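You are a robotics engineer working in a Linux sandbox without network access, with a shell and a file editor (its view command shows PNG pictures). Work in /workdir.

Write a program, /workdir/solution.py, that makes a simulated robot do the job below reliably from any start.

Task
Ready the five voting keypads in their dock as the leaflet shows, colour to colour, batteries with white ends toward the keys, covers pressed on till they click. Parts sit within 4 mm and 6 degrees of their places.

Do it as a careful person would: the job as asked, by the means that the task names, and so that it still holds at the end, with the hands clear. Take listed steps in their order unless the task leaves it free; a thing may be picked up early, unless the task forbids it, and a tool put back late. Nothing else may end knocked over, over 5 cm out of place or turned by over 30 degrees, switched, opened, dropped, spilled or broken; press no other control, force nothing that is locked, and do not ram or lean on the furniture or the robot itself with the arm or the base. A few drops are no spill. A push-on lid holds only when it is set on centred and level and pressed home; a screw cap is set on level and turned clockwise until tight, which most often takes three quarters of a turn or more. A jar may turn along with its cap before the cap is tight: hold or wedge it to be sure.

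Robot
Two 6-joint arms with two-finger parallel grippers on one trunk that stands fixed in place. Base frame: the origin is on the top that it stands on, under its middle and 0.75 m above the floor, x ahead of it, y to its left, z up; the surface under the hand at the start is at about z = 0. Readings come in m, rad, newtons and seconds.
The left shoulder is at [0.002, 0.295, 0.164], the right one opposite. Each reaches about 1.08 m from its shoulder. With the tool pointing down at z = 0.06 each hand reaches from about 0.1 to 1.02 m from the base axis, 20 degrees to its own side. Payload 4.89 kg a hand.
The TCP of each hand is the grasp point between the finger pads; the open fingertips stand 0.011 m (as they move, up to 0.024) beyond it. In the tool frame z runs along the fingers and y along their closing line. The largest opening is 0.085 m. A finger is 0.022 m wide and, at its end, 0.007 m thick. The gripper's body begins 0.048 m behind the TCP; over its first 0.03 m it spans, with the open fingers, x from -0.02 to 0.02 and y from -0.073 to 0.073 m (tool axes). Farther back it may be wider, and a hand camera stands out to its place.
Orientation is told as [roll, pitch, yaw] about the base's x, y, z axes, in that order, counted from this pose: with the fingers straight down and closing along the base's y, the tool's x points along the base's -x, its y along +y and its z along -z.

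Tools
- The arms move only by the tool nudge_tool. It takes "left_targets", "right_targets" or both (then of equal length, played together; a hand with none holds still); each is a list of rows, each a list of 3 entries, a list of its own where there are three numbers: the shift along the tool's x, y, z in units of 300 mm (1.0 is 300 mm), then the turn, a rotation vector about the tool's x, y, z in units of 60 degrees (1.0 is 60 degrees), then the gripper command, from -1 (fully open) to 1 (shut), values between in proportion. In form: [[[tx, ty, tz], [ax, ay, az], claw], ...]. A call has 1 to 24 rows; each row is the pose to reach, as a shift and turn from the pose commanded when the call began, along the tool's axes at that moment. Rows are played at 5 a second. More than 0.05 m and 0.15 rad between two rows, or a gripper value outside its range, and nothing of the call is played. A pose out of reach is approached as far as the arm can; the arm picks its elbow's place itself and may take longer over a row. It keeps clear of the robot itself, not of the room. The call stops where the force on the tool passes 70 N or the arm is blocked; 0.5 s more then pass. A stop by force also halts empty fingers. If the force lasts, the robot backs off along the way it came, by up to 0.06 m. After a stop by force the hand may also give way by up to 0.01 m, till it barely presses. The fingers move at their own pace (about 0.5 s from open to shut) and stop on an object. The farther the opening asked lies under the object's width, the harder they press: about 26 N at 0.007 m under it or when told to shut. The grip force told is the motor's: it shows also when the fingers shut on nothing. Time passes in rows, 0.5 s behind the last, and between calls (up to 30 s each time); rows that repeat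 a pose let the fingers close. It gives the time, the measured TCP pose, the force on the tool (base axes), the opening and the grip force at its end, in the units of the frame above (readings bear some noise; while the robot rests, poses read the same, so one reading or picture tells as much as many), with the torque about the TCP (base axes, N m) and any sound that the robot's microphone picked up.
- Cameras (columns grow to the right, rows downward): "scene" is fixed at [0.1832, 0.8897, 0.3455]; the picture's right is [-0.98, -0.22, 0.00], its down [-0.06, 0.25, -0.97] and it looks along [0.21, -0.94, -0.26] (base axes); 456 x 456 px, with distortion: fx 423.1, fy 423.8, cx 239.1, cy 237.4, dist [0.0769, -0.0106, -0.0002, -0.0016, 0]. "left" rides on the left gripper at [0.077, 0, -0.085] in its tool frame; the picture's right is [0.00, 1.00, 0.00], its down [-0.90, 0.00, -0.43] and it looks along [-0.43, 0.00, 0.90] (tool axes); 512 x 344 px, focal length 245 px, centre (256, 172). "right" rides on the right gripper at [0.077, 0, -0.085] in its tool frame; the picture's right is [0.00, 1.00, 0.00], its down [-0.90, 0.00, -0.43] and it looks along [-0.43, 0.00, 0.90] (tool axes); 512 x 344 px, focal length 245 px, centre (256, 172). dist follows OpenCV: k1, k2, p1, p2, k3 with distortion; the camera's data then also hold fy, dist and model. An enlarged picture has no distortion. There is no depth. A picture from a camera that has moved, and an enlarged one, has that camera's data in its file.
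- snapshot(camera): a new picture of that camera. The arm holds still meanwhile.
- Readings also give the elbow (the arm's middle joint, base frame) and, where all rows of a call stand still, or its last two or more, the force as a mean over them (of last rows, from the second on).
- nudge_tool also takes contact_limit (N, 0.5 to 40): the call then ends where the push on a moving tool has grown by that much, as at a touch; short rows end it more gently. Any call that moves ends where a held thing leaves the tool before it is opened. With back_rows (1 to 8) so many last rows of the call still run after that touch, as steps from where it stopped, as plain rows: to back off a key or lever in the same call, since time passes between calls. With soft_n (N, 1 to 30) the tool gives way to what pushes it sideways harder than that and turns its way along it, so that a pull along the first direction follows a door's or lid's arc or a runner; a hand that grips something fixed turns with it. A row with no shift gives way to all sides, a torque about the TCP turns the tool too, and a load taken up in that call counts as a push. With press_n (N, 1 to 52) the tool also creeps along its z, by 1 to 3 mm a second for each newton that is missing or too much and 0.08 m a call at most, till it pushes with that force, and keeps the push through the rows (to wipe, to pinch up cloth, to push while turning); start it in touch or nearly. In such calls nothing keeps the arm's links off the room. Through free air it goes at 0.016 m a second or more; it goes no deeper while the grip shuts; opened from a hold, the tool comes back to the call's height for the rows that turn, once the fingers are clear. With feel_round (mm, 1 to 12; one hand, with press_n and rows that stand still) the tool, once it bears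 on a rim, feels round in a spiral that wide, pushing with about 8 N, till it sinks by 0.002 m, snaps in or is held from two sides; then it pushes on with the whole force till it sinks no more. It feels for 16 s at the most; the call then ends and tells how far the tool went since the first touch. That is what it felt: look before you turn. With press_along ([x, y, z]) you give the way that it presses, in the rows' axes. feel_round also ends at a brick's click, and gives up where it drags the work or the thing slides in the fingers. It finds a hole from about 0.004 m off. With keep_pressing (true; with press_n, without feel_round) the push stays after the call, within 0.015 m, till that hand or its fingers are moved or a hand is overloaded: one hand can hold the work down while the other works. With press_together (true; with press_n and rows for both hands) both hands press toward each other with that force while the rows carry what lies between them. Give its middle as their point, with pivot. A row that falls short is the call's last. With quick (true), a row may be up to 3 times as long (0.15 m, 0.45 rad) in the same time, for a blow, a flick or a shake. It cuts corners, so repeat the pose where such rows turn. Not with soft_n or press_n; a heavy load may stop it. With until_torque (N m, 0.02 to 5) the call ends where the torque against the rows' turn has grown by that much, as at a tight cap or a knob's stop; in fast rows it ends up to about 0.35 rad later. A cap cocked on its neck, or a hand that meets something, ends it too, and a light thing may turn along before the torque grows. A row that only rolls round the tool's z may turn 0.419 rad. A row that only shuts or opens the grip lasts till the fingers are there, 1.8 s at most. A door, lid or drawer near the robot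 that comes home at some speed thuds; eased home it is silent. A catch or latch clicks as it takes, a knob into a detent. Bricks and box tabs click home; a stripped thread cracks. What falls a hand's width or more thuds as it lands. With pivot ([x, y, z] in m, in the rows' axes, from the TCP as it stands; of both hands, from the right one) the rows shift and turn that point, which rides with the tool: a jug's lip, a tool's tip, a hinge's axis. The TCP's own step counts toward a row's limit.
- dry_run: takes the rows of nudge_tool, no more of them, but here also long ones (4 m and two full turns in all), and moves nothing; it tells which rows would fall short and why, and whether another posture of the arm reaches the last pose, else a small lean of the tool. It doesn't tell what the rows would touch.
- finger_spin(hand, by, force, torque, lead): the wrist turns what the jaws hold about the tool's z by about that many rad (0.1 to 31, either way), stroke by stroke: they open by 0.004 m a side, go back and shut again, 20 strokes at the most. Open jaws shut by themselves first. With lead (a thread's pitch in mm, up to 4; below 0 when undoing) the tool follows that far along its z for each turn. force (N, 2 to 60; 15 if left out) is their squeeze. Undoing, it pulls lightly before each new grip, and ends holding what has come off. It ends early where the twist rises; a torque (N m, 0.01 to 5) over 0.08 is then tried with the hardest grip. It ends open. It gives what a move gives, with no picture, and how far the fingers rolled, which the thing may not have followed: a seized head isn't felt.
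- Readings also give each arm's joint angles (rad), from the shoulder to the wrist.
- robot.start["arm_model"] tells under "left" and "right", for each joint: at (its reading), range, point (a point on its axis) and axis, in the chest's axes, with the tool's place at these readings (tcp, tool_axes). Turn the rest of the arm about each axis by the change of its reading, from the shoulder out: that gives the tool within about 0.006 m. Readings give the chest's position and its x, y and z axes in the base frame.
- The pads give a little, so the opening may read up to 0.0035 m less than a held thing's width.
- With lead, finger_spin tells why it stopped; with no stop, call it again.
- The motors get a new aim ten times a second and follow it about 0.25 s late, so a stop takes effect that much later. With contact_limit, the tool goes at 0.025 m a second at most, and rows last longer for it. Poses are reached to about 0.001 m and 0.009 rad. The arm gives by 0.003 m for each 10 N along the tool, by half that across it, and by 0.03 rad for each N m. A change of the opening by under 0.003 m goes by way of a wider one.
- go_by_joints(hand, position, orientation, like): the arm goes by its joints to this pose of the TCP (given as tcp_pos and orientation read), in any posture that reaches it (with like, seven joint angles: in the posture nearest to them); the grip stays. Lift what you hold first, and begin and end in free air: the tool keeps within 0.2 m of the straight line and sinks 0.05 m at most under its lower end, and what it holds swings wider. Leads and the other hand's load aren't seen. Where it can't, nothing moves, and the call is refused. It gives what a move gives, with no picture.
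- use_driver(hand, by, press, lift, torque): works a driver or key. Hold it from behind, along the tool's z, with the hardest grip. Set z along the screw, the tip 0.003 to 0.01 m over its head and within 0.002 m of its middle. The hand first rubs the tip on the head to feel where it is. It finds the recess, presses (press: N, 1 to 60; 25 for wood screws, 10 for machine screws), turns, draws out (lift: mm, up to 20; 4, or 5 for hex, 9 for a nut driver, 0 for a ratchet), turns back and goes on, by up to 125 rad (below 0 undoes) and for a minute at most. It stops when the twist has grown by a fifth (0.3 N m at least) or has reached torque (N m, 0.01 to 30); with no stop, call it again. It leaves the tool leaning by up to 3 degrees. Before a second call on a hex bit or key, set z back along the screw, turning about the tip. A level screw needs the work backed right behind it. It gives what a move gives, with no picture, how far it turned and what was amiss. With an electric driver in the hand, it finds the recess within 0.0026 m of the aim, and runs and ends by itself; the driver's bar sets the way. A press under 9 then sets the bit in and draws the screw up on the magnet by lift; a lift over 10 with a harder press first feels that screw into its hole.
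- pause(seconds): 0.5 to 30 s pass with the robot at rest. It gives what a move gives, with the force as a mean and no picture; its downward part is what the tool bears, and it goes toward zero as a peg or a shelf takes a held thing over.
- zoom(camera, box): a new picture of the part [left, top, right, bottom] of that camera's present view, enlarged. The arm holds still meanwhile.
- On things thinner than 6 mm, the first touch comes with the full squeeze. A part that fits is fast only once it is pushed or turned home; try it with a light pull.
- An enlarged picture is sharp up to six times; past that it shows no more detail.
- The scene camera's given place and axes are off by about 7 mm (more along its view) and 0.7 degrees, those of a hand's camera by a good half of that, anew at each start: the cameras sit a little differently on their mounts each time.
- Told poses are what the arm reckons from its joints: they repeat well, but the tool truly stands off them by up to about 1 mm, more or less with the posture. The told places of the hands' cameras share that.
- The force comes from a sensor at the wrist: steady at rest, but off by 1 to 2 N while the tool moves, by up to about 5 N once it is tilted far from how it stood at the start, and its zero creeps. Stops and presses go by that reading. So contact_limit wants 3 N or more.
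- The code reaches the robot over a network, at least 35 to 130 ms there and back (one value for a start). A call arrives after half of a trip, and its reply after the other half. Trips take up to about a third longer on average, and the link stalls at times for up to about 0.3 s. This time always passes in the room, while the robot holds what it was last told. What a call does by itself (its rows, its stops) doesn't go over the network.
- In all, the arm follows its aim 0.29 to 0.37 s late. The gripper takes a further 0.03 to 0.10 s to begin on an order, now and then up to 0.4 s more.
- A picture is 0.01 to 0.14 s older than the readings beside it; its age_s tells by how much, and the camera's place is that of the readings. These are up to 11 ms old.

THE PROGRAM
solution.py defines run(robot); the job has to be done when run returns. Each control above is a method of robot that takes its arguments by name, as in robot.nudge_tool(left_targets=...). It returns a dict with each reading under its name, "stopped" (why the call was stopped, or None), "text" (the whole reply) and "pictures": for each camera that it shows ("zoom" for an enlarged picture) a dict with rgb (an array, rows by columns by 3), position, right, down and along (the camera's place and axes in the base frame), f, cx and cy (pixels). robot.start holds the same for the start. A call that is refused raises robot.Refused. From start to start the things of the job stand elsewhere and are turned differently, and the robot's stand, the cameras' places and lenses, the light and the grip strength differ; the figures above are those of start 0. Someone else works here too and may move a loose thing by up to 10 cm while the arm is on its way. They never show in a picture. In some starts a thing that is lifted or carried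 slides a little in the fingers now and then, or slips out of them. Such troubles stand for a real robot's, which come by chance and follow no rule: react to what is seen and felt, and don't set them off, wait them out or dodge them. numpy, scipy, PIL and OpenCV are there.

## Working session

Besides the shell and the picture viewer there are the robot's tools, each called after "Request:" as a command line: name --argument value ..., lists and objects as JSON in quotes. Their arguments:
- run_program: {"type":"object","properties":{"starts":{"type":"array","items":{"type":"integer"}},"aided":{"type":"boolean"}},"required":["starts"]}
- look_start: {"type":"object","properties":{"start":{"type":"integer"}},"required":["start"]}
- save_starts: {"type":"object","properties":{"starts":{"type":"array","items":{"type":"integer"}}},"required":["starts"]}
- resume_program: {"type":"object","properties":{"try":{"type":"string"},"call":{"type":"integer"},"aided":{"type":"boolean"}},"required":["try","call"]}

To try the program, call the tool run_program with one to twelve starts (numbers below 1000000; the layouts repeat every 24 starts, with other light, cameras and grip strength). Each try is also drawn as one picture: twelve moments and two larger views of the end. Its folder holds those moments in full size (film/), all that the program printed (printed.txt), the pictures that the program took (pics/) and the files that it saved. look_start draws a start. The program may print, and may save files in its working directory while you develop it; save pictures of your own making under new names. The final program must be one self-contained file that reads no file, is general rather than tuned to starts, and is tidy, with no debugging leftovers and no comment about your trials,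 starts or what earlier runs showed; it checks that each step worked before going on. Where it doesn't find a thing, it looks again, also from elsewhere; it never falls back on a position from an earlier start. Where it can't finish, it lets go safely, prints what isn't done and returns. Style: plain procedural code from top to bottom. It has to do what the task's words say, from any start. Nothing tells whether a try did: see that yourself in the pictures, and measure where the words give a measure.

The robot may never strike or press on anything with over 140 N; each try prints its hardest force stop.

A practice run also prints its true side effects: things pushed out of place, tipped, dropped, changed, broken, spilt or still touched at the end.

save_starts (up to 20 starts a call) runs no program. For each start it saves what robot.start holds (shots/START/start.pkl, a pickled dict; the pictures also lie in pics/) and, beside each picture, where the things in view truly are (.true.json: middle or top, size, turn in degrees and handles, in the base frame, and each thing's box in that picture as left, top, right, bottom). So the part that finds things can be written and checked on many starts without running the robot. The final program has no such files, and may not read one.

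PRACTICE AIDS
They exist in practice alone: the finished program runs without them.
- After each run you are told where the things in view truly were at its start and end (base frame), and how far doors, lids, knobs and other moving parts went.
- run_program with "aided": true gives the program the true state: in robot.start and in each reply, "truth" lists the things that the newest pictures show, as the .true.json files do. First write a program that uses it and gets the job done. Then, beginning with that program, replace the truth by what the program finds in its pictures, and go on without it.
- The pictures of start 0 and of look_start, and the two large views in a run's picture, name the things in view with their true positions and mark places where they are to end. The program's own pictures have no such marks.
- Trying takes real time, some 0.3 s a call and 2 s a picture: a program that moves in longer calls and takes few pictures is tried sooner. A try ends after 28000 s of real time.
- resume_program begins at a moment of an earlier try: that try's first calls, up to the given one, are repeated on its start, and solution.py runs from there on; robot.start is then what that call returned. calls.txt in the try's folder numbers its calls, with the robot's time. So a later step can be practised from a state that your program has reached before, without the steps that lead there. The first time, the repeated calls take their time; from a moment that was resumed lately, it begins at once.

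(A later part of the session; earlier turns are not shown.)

```bash
cd /workdir && cat src/d_arms.py
```

```text
# ---------------------------------------------------------------- arms

DOWN = np.diag([-1.0, 1.0, -1.0, 1.0])
SHOULDER_HEIGHT, SIDE_STEP, WRIST, HAND = 0.164, 0.134, 0.1, 0.242
WIDEST, SHUT = 0.085, 0.0
PARKED = np.array([0.45, 2.58, 0.55, 0, 0, 0])

world = SimpleNamespace()


class Setback(Exception):
    """A step did not come off."""


def reading(arm, name):
    return np.array(world.reply[f"{arm.name}_{name}"])


def tool_pose(arm):
    turn = Rotation.from_euler("xyz", reading(arm, "orientation")).as_rotvec()
    return frame(reading(arm, "tcp_pos"), turn) @ DOWN


def camera_anchor(arm, picture):
    """The camera's told axes, set at the told TCP. The true camera is fixed to this frame."""
    axes = np.array([picture["right"], picture["down"], picture["along"]]).T
    return frame(reading(arm, "tcp_pos"), Rotation.from_matrix(axes).as_rotvec())


def make_arm(name, side):
    picture = world.robot.start["pictures"][name]
    arm = SimpleNamespace(name=name, side=side, opening=WIDEST, load=None, snapped=False, gains=np.ones(3),
                          foot=np.array(world.robot.start["arm_model"][name]["point"][0][:2]))
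    arm.aim, arm.lens = tool_pose(arm), {key: picture[key] for key in ("f", "cx", "cy")}
    anchor = camera_anchor(arm, picture)
    arm.eye = frame(carry(np.linalg.inv(anchor), picture["position"]))
    arm.mount = np.linalg.inv(arm.aim) @ anchor @ arm.eye
    arm.picture_size = np.array(picture["rgb"].shape[1::-1])
    return arm


def heading(arm, distance, bearing):
    return bearing + arm.side * np.arcsin(SIDE_STEP / max(distance, SIDE_STEP))


def station_of(arm, tool):
    """The wrist's distance and bearing from the arm's foot, and the tool's height, lean and spin."""
    x, y = (tool[:3, 3] - HAND * tool[:3, 2])[:2] - arm.foot
    distance, bearing = np.hypot(x, y), np.arctan2(y, x)
    local = level(0, 0, 0, -heading(arm, distance, bearing)) @ tool @ DOWN
    lean = np.cross((0, 0, 1), local[:3, 2]) / np.sinc(np.arccos(min(local[2, 2], 1)) / np.pi)
    return np.array([distance, bearing, tool[2, 3], *lean[:2], yaw_of(frame(turn=-lean) @ local)])


def tool_at(arm, station):
    distance, bearing, z, lean_x, lean_y, spin = station
    tool = level(0, 0, z, heading(arm, distance, bearing)) @ frame(turn=(lean_x, lean_y, 0))
    tool = tool @ level(0, 0, 0, spin) @ DOWN
    tool[:2, 3] = arm.foot + distance * np.array([np.cos(bearing), np.sin(bearing)]) + HAND * tool[:2, 2]
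    return tool


def within_reach(arm, tool):
    distance, _, z, _, pitch, spin = station_of(arm, tool)
    out = np.sqrt(max(distance ** 2 - SIDE_STEP ** 2, 0)) - WRIST * np.cos(pitch)
    up = z - HAND * tool[2, 2] + WRIST * np.sin(pitch) - SHOULDER_HEIGHT
    return out > 0.075 and 0.14 < np.hypot(out, up) < 0.785 and abs(spin) < 2.97


def tip_length(opening):
    """How far the fingertips stand beyond the TCP."""
    return np.interp(opening, np.array([17, 34, 51, 68, 85]) * MM, np.array([24.2, 23.1, 20.9, 16.9, 10.8]) * MM)


def hand_shape(opening):
    """Balls (x, y, z, radius) in the tool frame that outline fingers, gripper and camera."""
    fingers = [(x, side * (opening / 2 + out * MM), tip_length(opening) - up * MM, 0)
               for x in np.linspace(-11, 11, 5) * MM for side in (-1, 1)
               for out, up in ((0, 0), (7, 0), (7.5, 14), (10, 26), (24, 42))]
    body = [(0, -0.05, -0.07, 0.027), (0, 0.05, -0.07, 0.027), (0.077, 0, -0.098, 0.028), (-0.05, 0, -0.13, 0.02)]
    return np.array(fingers + body + [(0, 0, z, 0.045) for z in (-0.095, -0.15, -0.2, -0.26)])


# ---------------------------------------------------------------- obstacles

def prism(pose, half_x, half_y, top, radius=0.0):
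    return [pose[0, 3], pose[1, 3], yaw_of(pose), half_x, half_y, radius, top]


TABLE = prism(np.eye(4), 2, 2, 0)


def prisms_of(kind, pose):
    length, width, height = SIZE[kind]
    blocks = [(0, length, width, height)]
    if kind == "keypad":
        blocks = [(length / 4, length / 2, width, height), (-length / 4, length / 2, width, SHOULDER_Z),
                  (WELL_X, 58 * MM, 43.6 * MM, NECK_Z)]
    return [prism(pose @ frame((x, 0, top)), long / 2, wide / 2,
                  carry(pose, box_corners(x - long / 2, x + long / 2, wide / 2, 0, top))[:, 2].max())
            for x, long, wide, top in blocks]


def obstacles(*but):
    """All that stands on the table, as upright prisms."""
    things = [thing for thing in world.things if not any(thing is other for other in but)]
    return np.array(world.fixtures + world.boards + ([] if world.dock is None else prisms_of("dock", world.dock))
                    + [block for thing in things for block in prisms_of(thing.kind, thing.pose)])


def on_dock(thing):
    """Whether a thing reaches over the dock."""
    return level_gaps(carry(thing.pose, corners(thing.kind)), np.array(prisms_of("dock", world.dock))).min() < -4 * MM


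def shoulders(arm, tool):
    """Prisms round both upper arms, with this arm at tool and the other one parked and given a wide berth."""
    prisms = []
    for each in world.arms:
        distance, bearing = station_of(arm, tool)[:2] if each is arm else PARKED[:2] * (1, each.side)
        root, radius = level(*each.foot, 0, heading(each, distance, bearing)), 0.062 if each is arm else 0.08
        prisms.append(prism(root, 0, 0, 0.23, radius))
        prisms.append(prism(root @ frame((0, -each.side * SIDE_STEP, 0)), 0, 0, 0.6, radius))
    return np.array(prisms)


def level_gaps(points, prisms):
    """The level distance from each prism's wall to each point; below zero inside."""
    x, y, yaw, half_x, half_y, radius, _ = prisms.T[:, :, None]
    dx, dy = points[:, 0] - x, points[:, 1] - y
    along = abs(dx * np.cos(yaw) + dy * np.sin(yaw)) - half_x
    across = abs(dy * np.cos(yaw) - dx * np.sin(yaw)) - half_y
    return np.hypot(np.maximum(along, 0), np.maximum(across, 0)) + np.minimum(np.maximum(along, across), 0) - radius


def clearance(pose, balls, prisms):
    """The least level gap between balls that ride with a pose and the prisms that reach up to them."""
    points, radii = carry(pose, balls[:, :3]), balls[:, 3]
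    return np.where(points[:, 2] - radii < prisms[:, 6:] + MM, level_gaps(points, prisms) - radii, 1).min()


def fits(arm, tool):
    """Whether the arm can hold its tool there without meeting the robot or the leaflet."""
    if not within_reach(arm, tool):
        return False
    body = hand_shape(WIDEST)[-8:]
    return (clearance(tool, body, np.vstack([world.fixtures, shoulders(arm, tool)])) > 6 * MM
            and not any(arm is other and np.linalg.norm(offset(tool, pose) * (1, 1, 1, 0.05, 0.05, 0.05)) < 6 * MM
                        for other, pose in world.balked))


def moving_shape(arm):
    balls = hand_shape(arm.opening if arm.load is None else arm.load.width)
    if arm.load is None:
        return balls
    points = carry(arm.load.in_hand, corners(arm.load.thing.kind))
    return np.vstack([balls, np.c_[points, np.full(len(points), 5 * MM)]])


# ---------------------------------------------------------------- moving

def rows_to(arm, poses):
    claw = float(np.clip(1 - 2 * arm.opening / WIDEST, -1, 1))
    steps = [offset(arm.aim, pose) for pose in poses]
    return {f"{arm.name}_targets": [[(step[:3] / 0.3).tolist(), (step[3:] / np.radians(60)).tolist(), claw]
                                    for step in steps]}


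def play(arm, poses, **options):
    """Send the tool through these poses; returns why it was stopped, or None."""
    for first in range(0, len(poses), 22):
        part = poses[first:first + 22]
        try:
            world.reply = world.robot.nudge_tool(**rows_to(arm, part), **options)
        except world.robot.Refused as refusal:
            raise Setback(str(refusal)) from None
        arm.snapped |= any(sound in str(world.reply.get("heard")) for sound in ("snap", "click"))
        arm.aim = part[-1].copy()
        if world.reply["stopped"] or "press_n" in options:
            now = tool_pose(arm)
            arm.aim = now if np.linalg.norm(offset(arm.aim, now)[3:]) > 0.02 else frame(now[:3, 3], turn_of(arm.aim))
            return world.reply["stopped"]
    return None


def line(start, goal, step=0.04):
    """Evenly spaced poses on the straight way to goal."""
    way = offset(start, goal)
    count = int(np.ceil(max(np.linalg.norm(way[:3]) / step, np.linalg.norm(way[3:]) / 0.12, 1e-6)))
    return [shifted(start, way * k / count) for k in range(1, count + 1)]


def arc(arm, start, goal, sag, hop):
    """Poses round the arm's foot from start to goal, drawn in by sag and lifted by hop halfway."""
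    a, b = station_of(arm, start), station_of(arm, goal)
    poses, last, travelled = [], start, 0
    for share in np.linspace(0, 1, 161)[1:]:
        station = a + (b - a) * share
        station[0] = max(station[0] - sag * np.sin(np.pi * share), min(a[0], b[0], 0.32))
        station[2] += hop * np.sin(np.pi * share)
        pose = tool_at(arm, station)
        way = offset(last, pose)
        stride = max(np.linalg.norm(way[:3]) / 0.046, np.linalg.norm(way[3:]) / 0.138)
        if travelled + stride > 1:
            poses.append(last)
            travelled = 0
        last, travelled = pose, travelled + stride
    return poses + [goal]


def routes(arm, goal):
    """Ways through free air to goal that are clear of the room, the most direct first."""
    balls, prisms = moving_shape(arm), obstacles()
    a, b = station_of(arm, arm.aim), station_of(arm, goal)
    chord = (a[0] + b[0]) / 2 * (1 - np.cos((a[1] - b[1]) / 2))
    needed = min(0.012, clearance(arm.aim, balls, prisms) - MM, clearance(goal, balls, prisms) - MM)
    for sag, hop in ((chord, 0), (chord + 0.08, 0), (chord + 0.2, 0), (0, 0), (-0.08, 0), (chord, 0.05),
                     (chord + 0.2, 0.05), (-0.08, 0.1), (chord + 0.1, 0.2), (chord + 0.2, 0.35)):
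        poses = arc(arm, arm.aim, goal, sag, hop)
        if all(clearance(pose, balls, prisms) > needed and station_of(arm, pose)[0] < 0.93 for pose in poses):
            yield poses


def from_post(pose):
    """The level way to a pose from the nearest of the robot's posts: its mast and the arms' feet."""
    return min((pose[:2, 3] - post for post in [(0, 0)] + [arm.foot for arm in world.arms]), key=np.linalg.norm)


def outward(pose, distance):
    return frame((*from_post(pose) * distance / np.linalg.norm(from_post(pose)), 0)) @ pose


def near_robot(poses):
    return any(np.linalg.norm(from_post(pose)) < 0.3 for pose in poses)


def feasible(arm, poses):
    """Whether the robot can follow these poses without meeting itself."""
    return not near_robot(poses) or "every row is in reach" in world.robot.dry_run(**rows_to(arm, poses))["text"]


def check_hold(arm):
    """Raise a setback if a thing has left the fingers."""
    if arm.load and abs(reading(arm, "grip_width") - arm.load.width) > 5 * MM:
        thing, arm.load, world.spot = arm.load.thing, None, tool_pose(arm)[:3, 3]
        raise Setback(f"the {name_of(thing)} slipped out")


def follow(arm, poses, rest=2):
    """Move through free air and come to rest at the last pose."""
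    stopped = play(arm, poses + poses[-1:] * rest)
    miss = offset(poses[-1], tool_pose(arm))
    if np.linalg.norm(miss[:3]) > 2.5 * MM or np.linalg.norm(miss[3:]) > 0.016:
        arm.aim = tool_pose(arm)
    check_hold(arm)
    if stopped or np.linalg.norm(miss[:3]) > 0.012:
        raise Setback(f"the {arm.name} arm was held up")


def straight(arm, goal, rest=2):
    follow(arm, line(arm.aim, goal), rest)


def next_leg(arm, goal, checks):
    """The first stretch of a way to goal that the robot can follow, and whether it is the whole way."""
    for way in routes(arm, goal):
        whole = len(way) <= 16 or not near_robot(way + checks)
        leg = way if whole else way[:-10][:20]
        if feasible(arm, leg + checks * whole):
            return leg, whole
        if whole and checks and feasible(arm, leg):
            break
    return None, False


def approach(arm, goal, *beyond):
    """Travel to goal, if the robot can get there and on through the poses beyond with room to spare."""
    checks = [*beyond, *(outward(pose, -6 * MM) for pose in beyond[::-1])]
    for _ in range(6):
        leg, whole = next_leg(arm, goal, checks)
        if leg is None:
            break
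        follow(arm, leg, rest=3 * whole)
        if whole:
            return True
    world.balked += [(arm, pose) for pose in (goal, *beyond)]
    return False


def travel(arm, goal):
    if not approach(arm, goal):
        raise Setback(f"the {arm.name} arm has no free way")


def rise(arm, height):
    """Go up until the fingers and what they hold are at that height, aslant if the robot is in the way."""
    balls = moving_shape(arm)
    lack = height - (carry(arm.aim, balls[:, :3])[:, 2] - balls[:, 3]).min()
    for slant in (0, 0.3, 0.7, 1.5) if lack > 0 else ():
        goal = outward(raised(arm.aim, lack), slant * lack)
        if feasible(arm, [goal]):
            return straight(arm, goal, rest=0)


def correct(arm, goal, tolerance):
    """Take out what friction in the joints leaves of the level error over goal."""
    error = tool_pose(arm)[:2, 3] - goal[:2, 3]
    if np.linalg.norm(error) > tolerance:
        arm.aim = frame((*error * 0.8, 0)) @ arm.aim
        straight(arm, raised(goal, arm.aim[2, 3] - goal[2, 3]), rest=1)


def feel_way(arm, goal, limit):
    """Go slowly to goal, or until the hand touches something; returns how far it stayed short.

    Where nothing but friction in the joints has kept it back, it is aimed that much farther.
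    """
    target = goal
    for _ in range(2):
        touched = play(arm, line(arm.aim, target, 3 * MM) + [target], contact_limit=limit)
        short = offset(tool_pose(arm), goal)[2]
        if touched or short < 1.4 * MM:
            break
        target = goal @ frame((0, 0, short - 0.5 * MM))
    return short


def press(arm, force):
    play(arm, [arm.aim] * 8, press_n=force)


def wiggle(arm, radius):
    """Bear down lightly and circle outward, so that a part that sits on a rim finds its way in."""
    share = np.linspace(0, 1, 21)[1:]
    spiral = radius * np.minimum(1.6 * share, 1) * np.exp(5j * np.pi * share)
    play(arm, [frame((step.real, step.imag, 0)) @ arm.aim for step in spiral] + [arm.aim] * 2, press_n=4)


def set_fingers(arm, opening):
    arm.opening = opening
    play(arm, [arm.aim] * 2)
    return float(reading(arm, "grip_width"))


def park(arm):
    """Swing an arm round to the back, where it leaves the whole table to the other."""
    goal = tool_at(arm, PARKED * (1, arm.side, 1, 1, 1, 1))
    if np.linalg.norm(goal[:3, 3] - arm.aim[:3, 3]) > 0.05:
        distance, bearing, _, _, _, spin = station_of(arm, arm.aim)
        travel(arm, tool_at(arm, (np.clip(distance, 0.33, 0.42), bearing, 0.4, 0, 0, 0.7 * spin)))
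        follow(arm, arc(arm, arm.aim, goal, 0, 0), rest=0)


def take_turn(arm):
    """Only one arm works over the table at a time."""
    for other in world.arms:
        if other is not arm:
            park(other)
    world.busy = arm


# ---------------------------------------------------------------- looking

def hide_fingers(view, opening):
    for side in (-1, 1):
        finger = [(x * half * MM, side * (opening / 2 + out * MM), tip_length(opening) - up * MM) for x in (-1, 1)
                  for half, out, up in ((12, -0.3, -1), (12, 8.5, -1), (13, -0.3, 38), (15, 28, 42))]
        knuckle = [(x * 0.021, side * y, z) for x in (-1, 1) for y, z in
                   ((0.3 * opening, -0.05), (opening / 2 + 0.02, -0.01), (0.075, -0.05), (opening / 2, -0.014))]
        hide(view, carry(view.tool, finger))
        hide(view, carry(view.tool, knuckle))


def look(arm, points=None, box=None, at_load=False):
    """A view from the hand's camera, enlarged to the given points or box."""
    if points is not None:
        wide = SimpleNamespace(pose=tool_pose(arm) @ arm.mount, f=arm.lens["f"],
                               centre=np.array([arm.lens["cx"], arm.lens["cy"]]))
        pixels = np.clip(project(wide, points), 0, arm.picture_size)
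        size = arm.picture_size * np.clip((np.ptp(pixels, axis=0) / arm.picture_size).max(), 0.2, 1)
        corner = np.clip((pixels.min(axis=0) + pixels.max(axis=0) - size) / 2, 0, arm.picture_size - size)
        box = np.r_[corner, corner + size].round().astype(int).tolist()
    if box is None or box[2] - box[0] > 0.95 * arm.picture_size[0]:
        picture = world.robot.snapshot(camera=arm.name)["pictures"][arm.name]
    else:
        picture = world.robot.zoom(camera=arm.name, box=box)["pictures"]["zoom"]
    anchor = camera_anchor(arm, picture)
    view = make_view(picture, anchor @ arm.eye, arm.gains)
    view.arm, view.anchor, view.tool = arm, anchor, tool_pose(arm)
    hide_fingers(view, float(reading(arm, "grip_width")))
    if arm.load and not at_load:
        hide(view, around(arm.load.thing.kind, view.tool @ arm.load.in_hand, 2.5 * MM))
    return view


def around(kind, pose, margin):
    half_x, half_y, _ = SIZE[kind] / 2 + margin
    return carry(pose, box_corners(-half_x, half_x, half_y, 0, SIZE[kind][2]))


def overlook(arm, spot, distance, attitude):
    """The tool pose, turned like attitude, whose camera sees spot from distance, clear of the fingers."""
    tool = attitude.copy()
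    tool[:3, 3] = spot - tool[:3, :3] @ (arm.mount[:3, 3] + distance * np.array([-0.16, 0, 0.987]))
    return tool


def pointing_down(yaw, pitch=0.0):
    return level(0, 0, 0, yaw) @ frame(turn=(0, pitch, 0)) @ DOWN


def roomy(arm, tool):
    return fits(arm, tool) and clearance(tool, moving_shape(arm), obstacles()) > 0.01


def free_arms():
    """The arms that may move next, the working one first. One that holds a thing keeps its turn."""
    return [world.busy] + [arm for arm in world.arms if arm is not world.busy and not world.busy.load]


def look_at(spot, distance, half, unlike=None):
    """A view of the square round a spot from wherever a hand can get to, or None.

    Given the view unlike, it is taken from another side than that one.
    """
    square = spot + box_corners(-half, half, half, 0, 0)
    for arm, pitch, yaw in product(free_arms(), (0.15, 0.55, -0.25, 0.85), (0, 0.8, -0.8, 1.6, -1.6, 2.6, -2.6)):
        facing = heading(arm, *station_of(arm, frame(spot) @ DOWN)[:2])
        tool = overlook(arm, spot, distance, pointing_down(facing + yaw, pitch))
        apart = np.inf if unlike is None else np.linalg.norm((tool @ arm.mount - unlike.pose)[:3, 3])
        if apart > 0.35 * distance and roomy(arm, tool):
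            take_turn(arm)
            arm.opening = arm.opening if arm.load else WIDEST
            if approach(arm, tool):
                return look(arm, square)
    return None
```

```bash
cd /workdir && cat src/f_pick.py
```

```text
# ---------------------------------------------------------------- picking up and putting down

# Where along its length a part may be held, and how high over its underside the fingertips then stand (mm).
HOLDS = {"keypad": (12, 22, 35, 52, -20, -50), "cover": (0, 10, -10, 19, -19), "battery": (0, 7, -7, 14, -14)}
TIP_HEIGHTS = {"keypad": (12, 8, 4), "cover": (2.4, 4.2), "battery": (2.6, 4.3, 6, 7.5)}
HOVER, CARRYING_HEIGHT = 0.07, 0.045
SQUEEZE = 12 * MM  # this far under a thing's width, the fingers press with their whole force
TIGHT = 100  # the added cost of a grip for which the fingers have to brush past a neighbour
SHALLOW = 130  # and of one in which they do not get down to a battery's axis


def grips(kind):
    """Ways to hold a thing, the plainest first. Only from a plain hold can it be set in its place.

    A hand that comes in rolled sideways turns the thing its own way as the fingers shut.
    """
    sideways = [(x, 0, 0, abs(x - HOLDS[kind][0]) / 12) for x in HOLDS[kind]]
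    endways = [(0, y, np.pi / 2, 1.5 + abs(y) / 8) for y in (0, 2.5, -2.5, 5, -5, 7.5, -7.5, 9.5, -9.5)]
    rolls = (0, 0.2, -0.2) if kind == "keypad" else (0,)
    holds = [*product(sideways, (0, 0.2, -0.2, 0.4, -0.4, 0.6, -0.6), rolls, TIP_HEIGHTS[kind][:3]),
             *product(endways if kind != "keypad" else (), (0, 0.25, -0.25, 0.5, -0.5), rolls, TIP_HEIGHTS[kind])]
    found = []
    for ((x, y, yaw, cost), tilt, roll, low), flip in product(holds, (0, np.pi)):
        width, odd = SIZE[kind][0 if yaw else 1], abs(low - TIP_HEIGHTS[kind][0])
        pad = np.clip(-tilt / 0.6, -1, 1) * 6 * MM
        lift, skew = low * MM + (11 * MM - abs(pad)) * abs(np.sin(tilt)), abs(roll) * width / 2
        point = frame((x * MM, y * MM, lift))
        hand = pointing_down(yaw + flip, tilt) @ frame((-pad, 0, -tip_length(width)))
        aside, _, ahead = carry(np.linalg.inv(point @ hand), (x * MM, 0, BATTERY_R))
        if kind == "battery" and (ahead > tip_length(width) or abs(aside) > 10 * MM):
            cost += SHALLOW
        if kind != "keypad" or x > 0 or lift + skew < SHOULDER_Z - 4 * MM:
            found.append(SimpleNamespace(
                tool=point @ frame(turn=(roll, 0, 0)) @ hand, in_hand=np.linalg.inv(point @ hand), width=width,
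                plain=not (yaw or tilt or roll) and odd < 2 and (kind != "keypad" or 0 < x < 40),
                depth=(SIZE[kind][2] + (6 - low) * MM + skew) / np.cos(tilt),
                cost=cost + 6 * abs(tilt) + 12 * abs(roll) + flip / 10 + odd / 5))
    return sorted(found, key=lambda grip: grip.cost)


def hover_over(tool):
    return tool @ frame((0, 0, -HOVER))


def room_at(tool, width, prisms):
    """How much room the hand has round a thing at best, and at which opening."""
    shut = min(clearance(pose, hand_shape(width), prisms) for pose in (tool, hover_over(tool)))
    return max((min(shut, clearance(tool, hand_shape(width + 2 * gap), prisms), gap), width + 2 * gap)
               for gap in (7 * MM, 5 * MM, 3 * MM))


def best_plan(thing, pose, seat, limit=TIGHT, without=None):
    """The cheapest way under limit to take up a thing that lies at pose, or None."""
    best, prisms = None, obstacles(thing, without)
    worry = min(sum(np.linalg.norm((failed - pose)[:2, 3]) < 0.03 for _, failed in world.balked) / 2, 3)
    for grip, arm in product(world.grips[thing.kind], world.arms):
        cost = grip.cost + worry + (0 if grip.plain else 6) + (0 if arm is world.busy else 1.2)
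        tool = pose @ grip.tool
        if cost >= limit or not (fits(arm, tool) and fits(arm, hover_over(tool))):
            continue
        room, opening = room_at(tool, grip.width, prisms)
        cost += max(5 - room / MM, 0) ** 2 / 2 + (0 if room > 0 else TIGHT)
        if room > -2 * MM and cost < limit:
            direct = grip.plain and seat is not None and can_set(arm, seat, grip)
            cost += 6 if grip.plain and not direct else 0
            if cost < limit:
                limit, best = cost, SimpleNamespace(arm=arm, thing=thing, seat=seat, grip=grip, opening=opening,
                                                    room=room, direct=direct, cost=cost)
    return best


def pick(plan):
    """Take up a thing. Returns False, with nothing touched, where the plan needs to be made anew."""
    arm, thing, grip = plan.arm, plan.thing, plan.grip
    take_turn(arm)
    arm.opening, tool = plan.opening, thing.pose @ grip.tool
    world.spot = thing.pose[:3, 3]
    if not approach(arm, hover_over(tool), tool, raised(tool, CARRYING_HEIGHT)):
        return False
    pose = refit(look(arm, around(thing.kind, thing.pose, 0.025)), thing)
    if pose is None:
        forget(thing)
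        raise Setback(f"the {name_of(thing)} is not where it was")
    thing.pose, tool = pose, pose @ grip.tool
    if not within_reach(arm, tool) or room_at(tool, grip.width, obstacles(thing))[0] < min(plan.room - MM, 2.5 * MM):
        return False
    straight(arm, tool @ frame((0, 0, -grip.depth)))
    correct(arm, tool @ frame((0, 0, -grip.depth)), np.clip(plan.room / 3, 0.5 * MM, 1.2 * MM))
    width = set_fingers(arm, grip.width - SQUEEZE) if feel_way(arm, tool, 6) < 2.5 * MM else 0
    forget(thing)
    if not -4.5 * MM < width - grip.width < 2.5 * MM:
        world.balked.append((arm, tool))
        set_fingers(arm, plan.opening)
        straight(arm, hover_over(tool), rest=0)
        raise Setback(f"the {name_of(thing)} was not gripped")
    slip = offset(tool, tool_pose(arm))
    in_hand = frame((-slip[0], 0, -slip[2])) @ grip.in_hand
    arm.load = SimpleNamespace(thing=thing, width=width, in_hand=in_hand)
    rise(arm, max(CARRYING_HEIGHT, pose[2, 3] + 0.02))
    return True


def see_load(arm):
    """Measure how the thing sits between the fingers, where it may have slid or tipped."""
    load = arm.load
    kind, colour = load.thing.kind, load.thing.colour
    view = look(arm, around(kind, tool_pose(arm) @ load.in_hand, 0.012), at_load=True)
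    if kind == "cover":
        hide(view, np.vstack([carry(bay_pose(colour), box_corners(-0.09, -0.07, 0.026, 0.01, 0.01)),
                              carry(bay_pose(colour), box_corners(-0.069, 0.069, 0.026, 0.015, 0.026))]))
    loose = 3 if load.thing.fallen else 1
    slack = np.array([3 * MM, 0.4 * MM, 0.8 * MM * loose, 1e-4 if kind == "battery" else 0.01, 0.05, 0.008])
    pose, quality = fit_pose([view], kind, colour, view.tool @ load.in_hand, slack, 2.5 * MM)
    if quality < 0.85:
        pads, unmoved = frame((0, 0, tip_length(load.width) - 4 * MM)), quality
        for along, down, pitch in product((0, 5, -5, 11, -11), (0, 4), (0, 0.15, -0.15, 0.3, -0.3)):
            slid = pads @ frame((along * MM, 0, down * MM), (0, pitch, 0)) @ np.linalg.inv(pads)
            other = fit_pose([view], kind, colour, view.tool @ slid @ load.in_hand, slack, 4 * MM)
            if other[1] > max(quality, unmoved + 0.12):
                pose, quality = other
    if quality < 0.47:
        raise Setback(f"the {name_of(load.thing)} does not show between the fingers")
    load.in_hand = np.linalg.inv(view.tool) @ pose


def let_go(arm):
    """Open just enough to free the thing; returns it."""
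    load, arm.load = arm.load, None
    set_fingers(arm, load.width + 9 * MM)
    return load.thing


def free_spots(arm):
    """Level places with room all round where the arm can put down what it holds, the nearest first."""
    load, prisms = arm.load, obstacles()
    half_x, half_y, _ = SIZE[load.thing.kind] / 2
    outline = np.array([(x, y, 2 * MM, 0) for x in np.linspace(-half_x, half_x, 9) for y in (-half_y, 0, half_y)])
    fingers, now = hand_shape(load.width + 0.01), arm.aim @ load.in_hand
    places = sorted(product(np.arange(0.15, 0.62, 0.025), np.arange(-0.42, 0.42, 0.025)),
                    key=lambda place: np.linalg.norm(place - now[:2, 3]))
    for place in places:
        height = BOARD_Z * (level_gaps(np.array([place]), np.array(world.boards + [TABLE]))[:-1] < 0).any()
        if clearance(frame((*place, height)), np.array([(0, 0, 2 * MM, 0)]), prisms) < half_y + 0.015:
            continue
        for turn in np.radians([0, 30, -30, 60, -60, 90, -90, 135, -135, 180]):
            pose = level(*place, height, yaw_of(now) + turn)
            tool = pose @ np.linalg.inv(load.in_hand)
            tool = raised(tool, max(height + 1.5 * MM - carry(tool, fingers[:, :3])[:, 2].min(), 0))
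            if (clearance(pose, outline, prisms) > 0.015 and fits(arm, tool) and fits(arm, raised(tool, 0.05))
                    and clearance(raised(tool, 3 * MM), fingers, prisms) > 4 * MM
                    and not resting(load.thing.kind, pose)[1]):
                yield pose, tool


def set_aside(arm, seat=None):
    """Put the held thing down; given its seat, where it can be taken up with a plain grip."""
    thing = arm.load.thing
    for pose, tool in free_spots(arm):
        if seat and best_plan(thing, pose, seat, 3) is None or not approach(arm, raised(tool, 0.05), tool):
            continue
        world.spot = pose[:3, 3]
        straight(arm, raised(tool, 0.018), rest=0)
        feel_way(arm, raised(tool, -6 * MM), 4)
        check_hold(arm)
        let_go(arm)
        world.things.append(make_thing(thing.kind, thing.colour, pose, 1, fallen=False))
        rise(arm, 0.06)
        return
    raise Setback(f"there is no room to put the {name_of(thing)} down")
```

```bash
cd /workdir && cat src/g_place.py src/z_run.py
```

```text
# ---------------------------------------------------------------- setting in

ENTRY = {"keypad": 10 * MM, "cover": 4.2 * MM, "battery": 4 * MM}  # how far a part sinks from its first touch
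HOME_TOP = {"cover": 25.8 * MM, "battery": 18.2 * MM}  # over the keypad's underside


def bay_seat(colour):
    return next(seat for seat in world.seats if seat.kind == "keypad" and seat.colour == colour)


def bay_pose(colour):
    return world.dock @ frame((BAY_X, BAY_Y[colour], BAY_FLOOR))


def seat_pose(seat):
    """Where a part is to end: in the bay of a colour, or on the keypad in that bay."""
    if seat.kind == "keypad":
        return bay_pose(seat.colour)
    height = SHOULDER_Z if seat.kind == "cover" else WELL_FLOOR
    return bay_seat(seat.colour).thing.pose @ frame((WELL_X, seat.side * SLOT_Y, height))


def release_pose(seat, in_hand):
    """The tool pose at which a part is let go. A battery drops in, as the fingers stay above the rim."""
    tool = seat_pose(seat) @ np.linalg.inv(in_hand)
    if seat.kind == "battery":
        tips = carry(tool, hand_shape(2 * BATTERY_R)[:, :3])
        tool = raised(tool, BAY_FLOOR + NECK_Z + 1.2 * MM - tips[:, 2].min())
    return tool


def lookout_for(arm, seat, tool):
    """A pose, turned like tool, from which the seat shows past the thing in the hand."""
    bay = bay_pose(seat.colour)
    if seat.kind != "keypad":
        return overlook(arm, carry(bay, (WELL_X + 8 * MM, 0, NECK_Z)), 0.145, tool)
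    from_tags = tool[:3, 0] @ bay[:3, 0] < 0
    return overlook(arm, carry(bay, (TAG_X - BAY_X + 0.055 * from_tags, 0, 0.01)), 0.162, tool)


def can_set(arm, seat, grip):
    tool = release_pose(seat, grip.in_hand)
    return fits(arm, tool) and fits(arm, lookout_for(arm, seat, tool))


def fit_near(view, kind, colour, guess, slack):
    """Fit a thing that should lie at guess, seeking more widely if it does not."""
    pose, quality = fit_pose([view], kind, colour, guess, slack, 2.5 * MM)
    if quality < 0.7:
        wide = fit_pose([view], kind, colour, guess, np.multiply(slack, (2, 2, 1, 1, 1, 3)), 7 * MM)
        return max((pose, quality), wide, key=lambda fit: fit[1])
    return pose, quality


def see_dock(arm, colour):
    """Measure the dock anew round one bay."""
    view = look(arm, carry(bay_pose(colour), box_corners(-0.095, 0, 0.115, 0.01, 0.01)))
    for thing in world.things:
        if thing.seated and thing.kind == "keypad":
            hide(view, carry(thing.pose, box_corners(-0.069, 0.071, 0.028, 0.009, SHOULDER_Z)))
            hide(view, carry(thing.pose, box_corners(-0.003, 0.071, 0.028, 0.009, 0.028)))
    pose, quality = fit_near(view, "empty dock", None, world.dock, (3 * MM, 3 * MM, 0.7 * MM, 0.002, 0.002, 0.01))
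    if quality < 0.5:
        raise Setback("the dock is not where it was")
    move_dock(pose)


def see_keypad(arm, colour):
    """Measure a keypad in its bay anew. One that twice fails to show there counts as not seated."""
    seat = bay_seat(colour)
    view = look(arm, around("keypad", seat.thing.pose, 8 * MM))
    guess = level(*seat.thing.pose[:2, 3], bay_pose(colour)[2, 3], yaw_of(seat.thing.pose))
    pose, quality = fit_near(view, "keypad", colour, guess, (2 * MM, 2 * MM, 0.7 * MM, 0.003, 0.003, 0.02))
    seat.doubts = seat.doubts + 1 if quality < 0.5 else 0
    if seat.doubts > 1:
        for other in world.seats:
            if other.colour == colour:
                forget(other.thing)
                other.thing, other.doubts = None, 0
    if quality < 0.5:
        raise Setback(f"the {colour} keypad is not where it was")
    drift = (pose - bay_pose(colour))[:2, 3]
    if np.linalg.norm(drift) > 2.5 * MM:
        move_dock(frame((*drift, 0)) @ world.dock)
    seat.thing.pose = pose


def lower_in(arm, seat):
    """Line the held part up with its seat and lower it; returns whether it went all the way in."""
    see_load(arm)
    (see_dock if seat.kind == "keypad" else see_keypad)(arm, seat.colour)
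    goal = release_pose(seat, arm.load.in_hand)
    brink = raised(goal, ENTRY[seat.kind] + 2.5 * MM)
    follow(arm, line(arm.aim, raised(goal, 0.028), 0.03) + line(raised(goal, 0.028), brink))
    correct(arm, brink, 0.7 * MM)

    def short():
        check_hold(arm)
        return tool_pose(arm)[2, 3] - goal[2, 3]

    arm.snapped = False
    feel_way(arm, raised(goal, 0 if seat.kind == "battery" else -4 * MM), 5)
    if seat.kind == "battery":
        if short() < 1.8 * MM:
            correct(arm, goal, 0.7 * MM)
        return arm.snapped or short() < 1.8 * MM
    if short() < -3 * MM:
        raise Setback(f"nothing holds the {name_of(arm.load.thing)} up in its seat")
    for radius in (1.5 * MM, 2.5 * MM):
        if short() > 3 * MM and not arm.snapped:
            wiggle(arm, radius)
    if seat.kind == "cover" and (arm.snapped or short() < 3.5 * MM):
        press(arm, 16)
    return short() < 3 * MM or arm.snapped and seat.kind == "cover"


def pusher_pose(seat, flip):
    """The tool pose at which the shut fingertips rest on a battery or cover that is home."""
    keypad = bay_seat(seat.colour).thing.pose
    x, y, _ = carry(keypad, (WELL_X, 0.8 * seat.side * SLOT_Y, 0))
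    return frame((x, y, BAY_FLOOR + HOME_TOP[seat.kind] + tip_length(SHUT))) @ pointing_down(yaw_of(keypad) + flip)


def push_home(arm, goal):
    """Press a part home with the shut fingertips, from above it; returns whether it sits."""
    arm.opening = SHUT
    straight(arm, raised(goal, 0.017))
    if feel_way(arm, raised(goal, -1 * MM), 3) > 0.017:
        return False
    press(arm, 14)
    return abs(tool_pose(arm)[2, 3] - goal[2, 3]) < (2.7 * MM if arm.snapped else 1.5 * MM)


def occupy(seat, thing):
    forget(thing)
    thing.pose, thing.seated, seat.thing = seat_pose(seat), True, thing
    world.things.append(thing)


def set_in(arm, seat):
    """Bring the held part to its seat and make it fast there."""
    world.spot, seat.pressed = seat_pose(seat)[:3, 3], False
    for _ in range(3):
        goal = release_pose(seat, arm.load.in_hand)
        if not approach(arm, lookout_for(arm, seat, goal), goal):
            return set_aside(arm, seat)
        if lower_in(arm, seat):
            break
        rise(arm, CARRYING_HEIGHT)
    else:
        raise Setback(f"the {name_of(arm.load.thing)} does not go in")
    thing, fast = let_go(arm), True
    if seat.kind == "battery" or seat.kind == "cover" and not arm.snapped:
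        rise(arm, 0.044)
        fast = push_home(arm, pusher_pose(seat, np.pi * (arm.aim[:3, 0] @ world.dock[:3, 0] > 0)))
    rise(arm, 0.07)
    if not fast:
        raise Setback(f"the {name_of(thing)} did not click in")
    occupy(seat, thing)


def lies_in(thing, seat):
    """Whether a part has come to lie in a seat, though maybe not pressed home."""
    half_x, half_y, half_z = SIZE[thing.kind] / 2
    marks = box_corners(-half_x, half_x, half_y, half_z, half_z)
    room = {"keypad": (3, 3, 3), "cover": (3, 3, 7), "battery": (4, 4, 10)}[thing.kind]
    return any((abs(carry(np.linalg.inv(seat_pose(seat)) @ thing.pose @ level(0, 0, 0, flip), marks) - marks)
                < np.array(room) * MM).all() for flip in ((0, np.pi) if thing.kind == "cover" else (0,)))


def settle(seat, thing):
    """Make a part fast in the seat that it lies in already."""
    world.spot, seat.pressed = thing.pose[:3, 3], True
    if seat.kind == "keypad":
        return occupy(seat, thing)
    for arm, goal in product(free_arms(), [pusher_pose(seat, flip) for flip in (0, np.pi)]):
        if fits(arm, goal):
            take_turn(arm)
            arm.opening, arm.snapped = SHUT, False
            if approach(arm, raised(goal, 0.045), goal):
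                forget(thing)
                fast = push_home(arm, goal)
                rise(arm, 0.07)
                if not fast:
                    raise Setback(f"the {name_of(thing)} did not click in")
                return occupy(seat, thing)


def slide_out(battery):
    """Push a battery from between two keypads, where no finger fits beside it, toward the tags.

    Returns False if it does not lie so, or if no hand gets there.
    """
    x, y, z = carry(np.linalg.inv(world.dock), battery.pose[:3, 3])
    wall = WALL_Y[abs(WALL_Y - y).argmin()]
    if not (-0.063 < x < 0.085 and abs(y - wall) < 8 * MM and z < SIZE["dock"][2] + 4 * MM):
        return False
    for arm, flip in product(free_arms(), (0, np.pi)):
        start, end = (world.dock @ frame((along, wall, SIZE["dock"][2] + 4 * MM + tip_length(SHUT)))
                      @ pointing_down(flip) for along in (x + 0.042, -0.033))
        if fits(arm, start) and fits(arm, end):
            take_turn(arm)
            arm.opening, world.spot = SHUT, end[:3, 3]
            if approach(arm, raised(start, 0.04), start, end):
                world.balked.append((arm, start))
                forget(battery)
                if feel_way(arm, start, 4) < 2.5 * MM:
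                    feel_way(arm, end, 6)
                return True
    return False


# ---------------------------------------------------------------- the job

STEPS = (("keypad", 0), ("battery", 1), ("battery", -1), ("cover", 0))  # as in the leaflet: part and slot
TRIES = 9  # for each seat


def make_seat(kind, colour, side):
    return SimpleNamespace(kind=kind, colour=colour, side=side, shade="teal" if kind == "battery" else colour,
                           thing=None, tries=0, doubts=0, pressed=False)


def open_seats():
    """The empty seats under which all is in place, in the order of the leaflet."""
    under = {"keypad": (), "battery": ("keypad",), "cover": ("keypad", "battery")}
    return [seat for seat in world.seats if seat.thing is None and seat.tries < TRIES and all(
        other.thing for other in world.seats if other.colour == seat.colour and other.kind in under[seat.kind])]


def pairings(seats):
    """Each of these seats with each loose part that belongs in it."""
    return [(seat, thing) for seat, thing in product(seats, world.things)
            if (thing.kind, thing.colour) == (seat.kind, seat.shade) and not thing.seated]


def next_plan(seats, most):
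    """The easiest move toward filling one of these seats, or None. What lies on the dock goes first."""
    pairs = pairings(seats)
    for chosen, limit in (([pair for pair in pairs if on_dock(pair[1])], most), (pairs, 8), (pairs, most)):
        best = None
        for seat, thing in chosen:
            best = best_plan(thing, thing.pose, seat, best.cost if best else limit) or best
        if best:
            return best
    return None


def clearing_plan(seats):
    """A move that takes away a neighbour which keeps the fingers from a part, or None."""
    for (seat, thing), other in product(pairings(seats), world.things):
        near = other is not thing and not other.seated and np.linalg.norm((other.pose - thing.pose)[:2, 3]) < 0.14
        if near and best_plan(thing, thing.pose, seat, without=other) and (plan := best_plan(other, other.pose, None)):
            return plan
    return None


def advance():
    """Make the next move of the job."""
    seats = open_seats()
    for seat, thing in pairings(seats):
        if not seat.pressed and lies_in(thing, seat):
            return settle(seat, thing)
    if any(slide_out(thing) for thing in world.things if thing.kind == "battery" and thing.fallen):
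        return recover()
    due = seats[:1] if seats[0].kind == "battery" else [seat for seat in seats if seat.kind == seats[0].kind]
    plan = next_plan(due, TIGHT) or clearing_plan(due) or next_plan(due, np.inf)
    if plan is None:
        shift = (0, -0.12, 0.12)[due[0].tries // 3]
        for seat in due:
            seat.tries += 3
        world.balked = []
        for _, thing in pairings(due):
            forget(thing)
        survey(shift)
    elif pick(plan):
        (plan.seat or due[0]).tries += 1
        (set_in if plan.direct else set_aside)(plan.arm, plan.seat)


def recover():
    """Get the working hand up and free, and see what now lies where."""
    arm = world.busy
    rise(arm, 0.07)
    for spot in (world.spot, world.dock[:3, 3]):
        view = look_at(np.r_[spot[:2], 0], 0.42, 0.2)
        if view:
            review([view])
        if arm.load:
            set_aside(arm)
        if view:
            hunt([view])
        if not missing():
            break


def clear_hands():
    """Put down what is still held, and lift the working hand well clear."""
    arm = world.busy
    with suppress(Setback):
        if arm.load:
            set_aside(arm)
    with suppress(Setback):
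        if arm.load:
            feel_way(arm, raised(arm.aim, -arm.aim[2, 3]), 4)
            let_go(arm)
        rise(arm, 0.15)


def run(robot):
    world.robot, world.reply = robot, robot.start
    world.arms = [make_arm("left", 1), make_arm("right", -1)]
    world.boards, world.things, world.balked = [], [], []
    world.busy, world.dock, world.spot = world.arms[0], None, None
    world.grips = {kind: grips(kind) for kind in HOLDS}
    world.seats = [make_seat(kind, colour, side) for kind, side in STEPS for colour in COLOURS]
    step, patience = learn_table, 30
    for _ in range(300):
        try:
            step()
            step = advance
        except Setback as setback:
            print(f"Setback: {setback}.")
            step = learn_table if world.spot is None else recover
            patience -= 10 if step is learn_table else 1
        if patience <= 0 or not open_seats():
            break
    clear_hands()
    undone = [f"{seat.kind} for the {seat.colour} bay" for seat in world.seats if seat.thing is None]
    print("Not done: " + ", ".join(undone) + "." if undone else "All five keypads are ready in their dock.")
```

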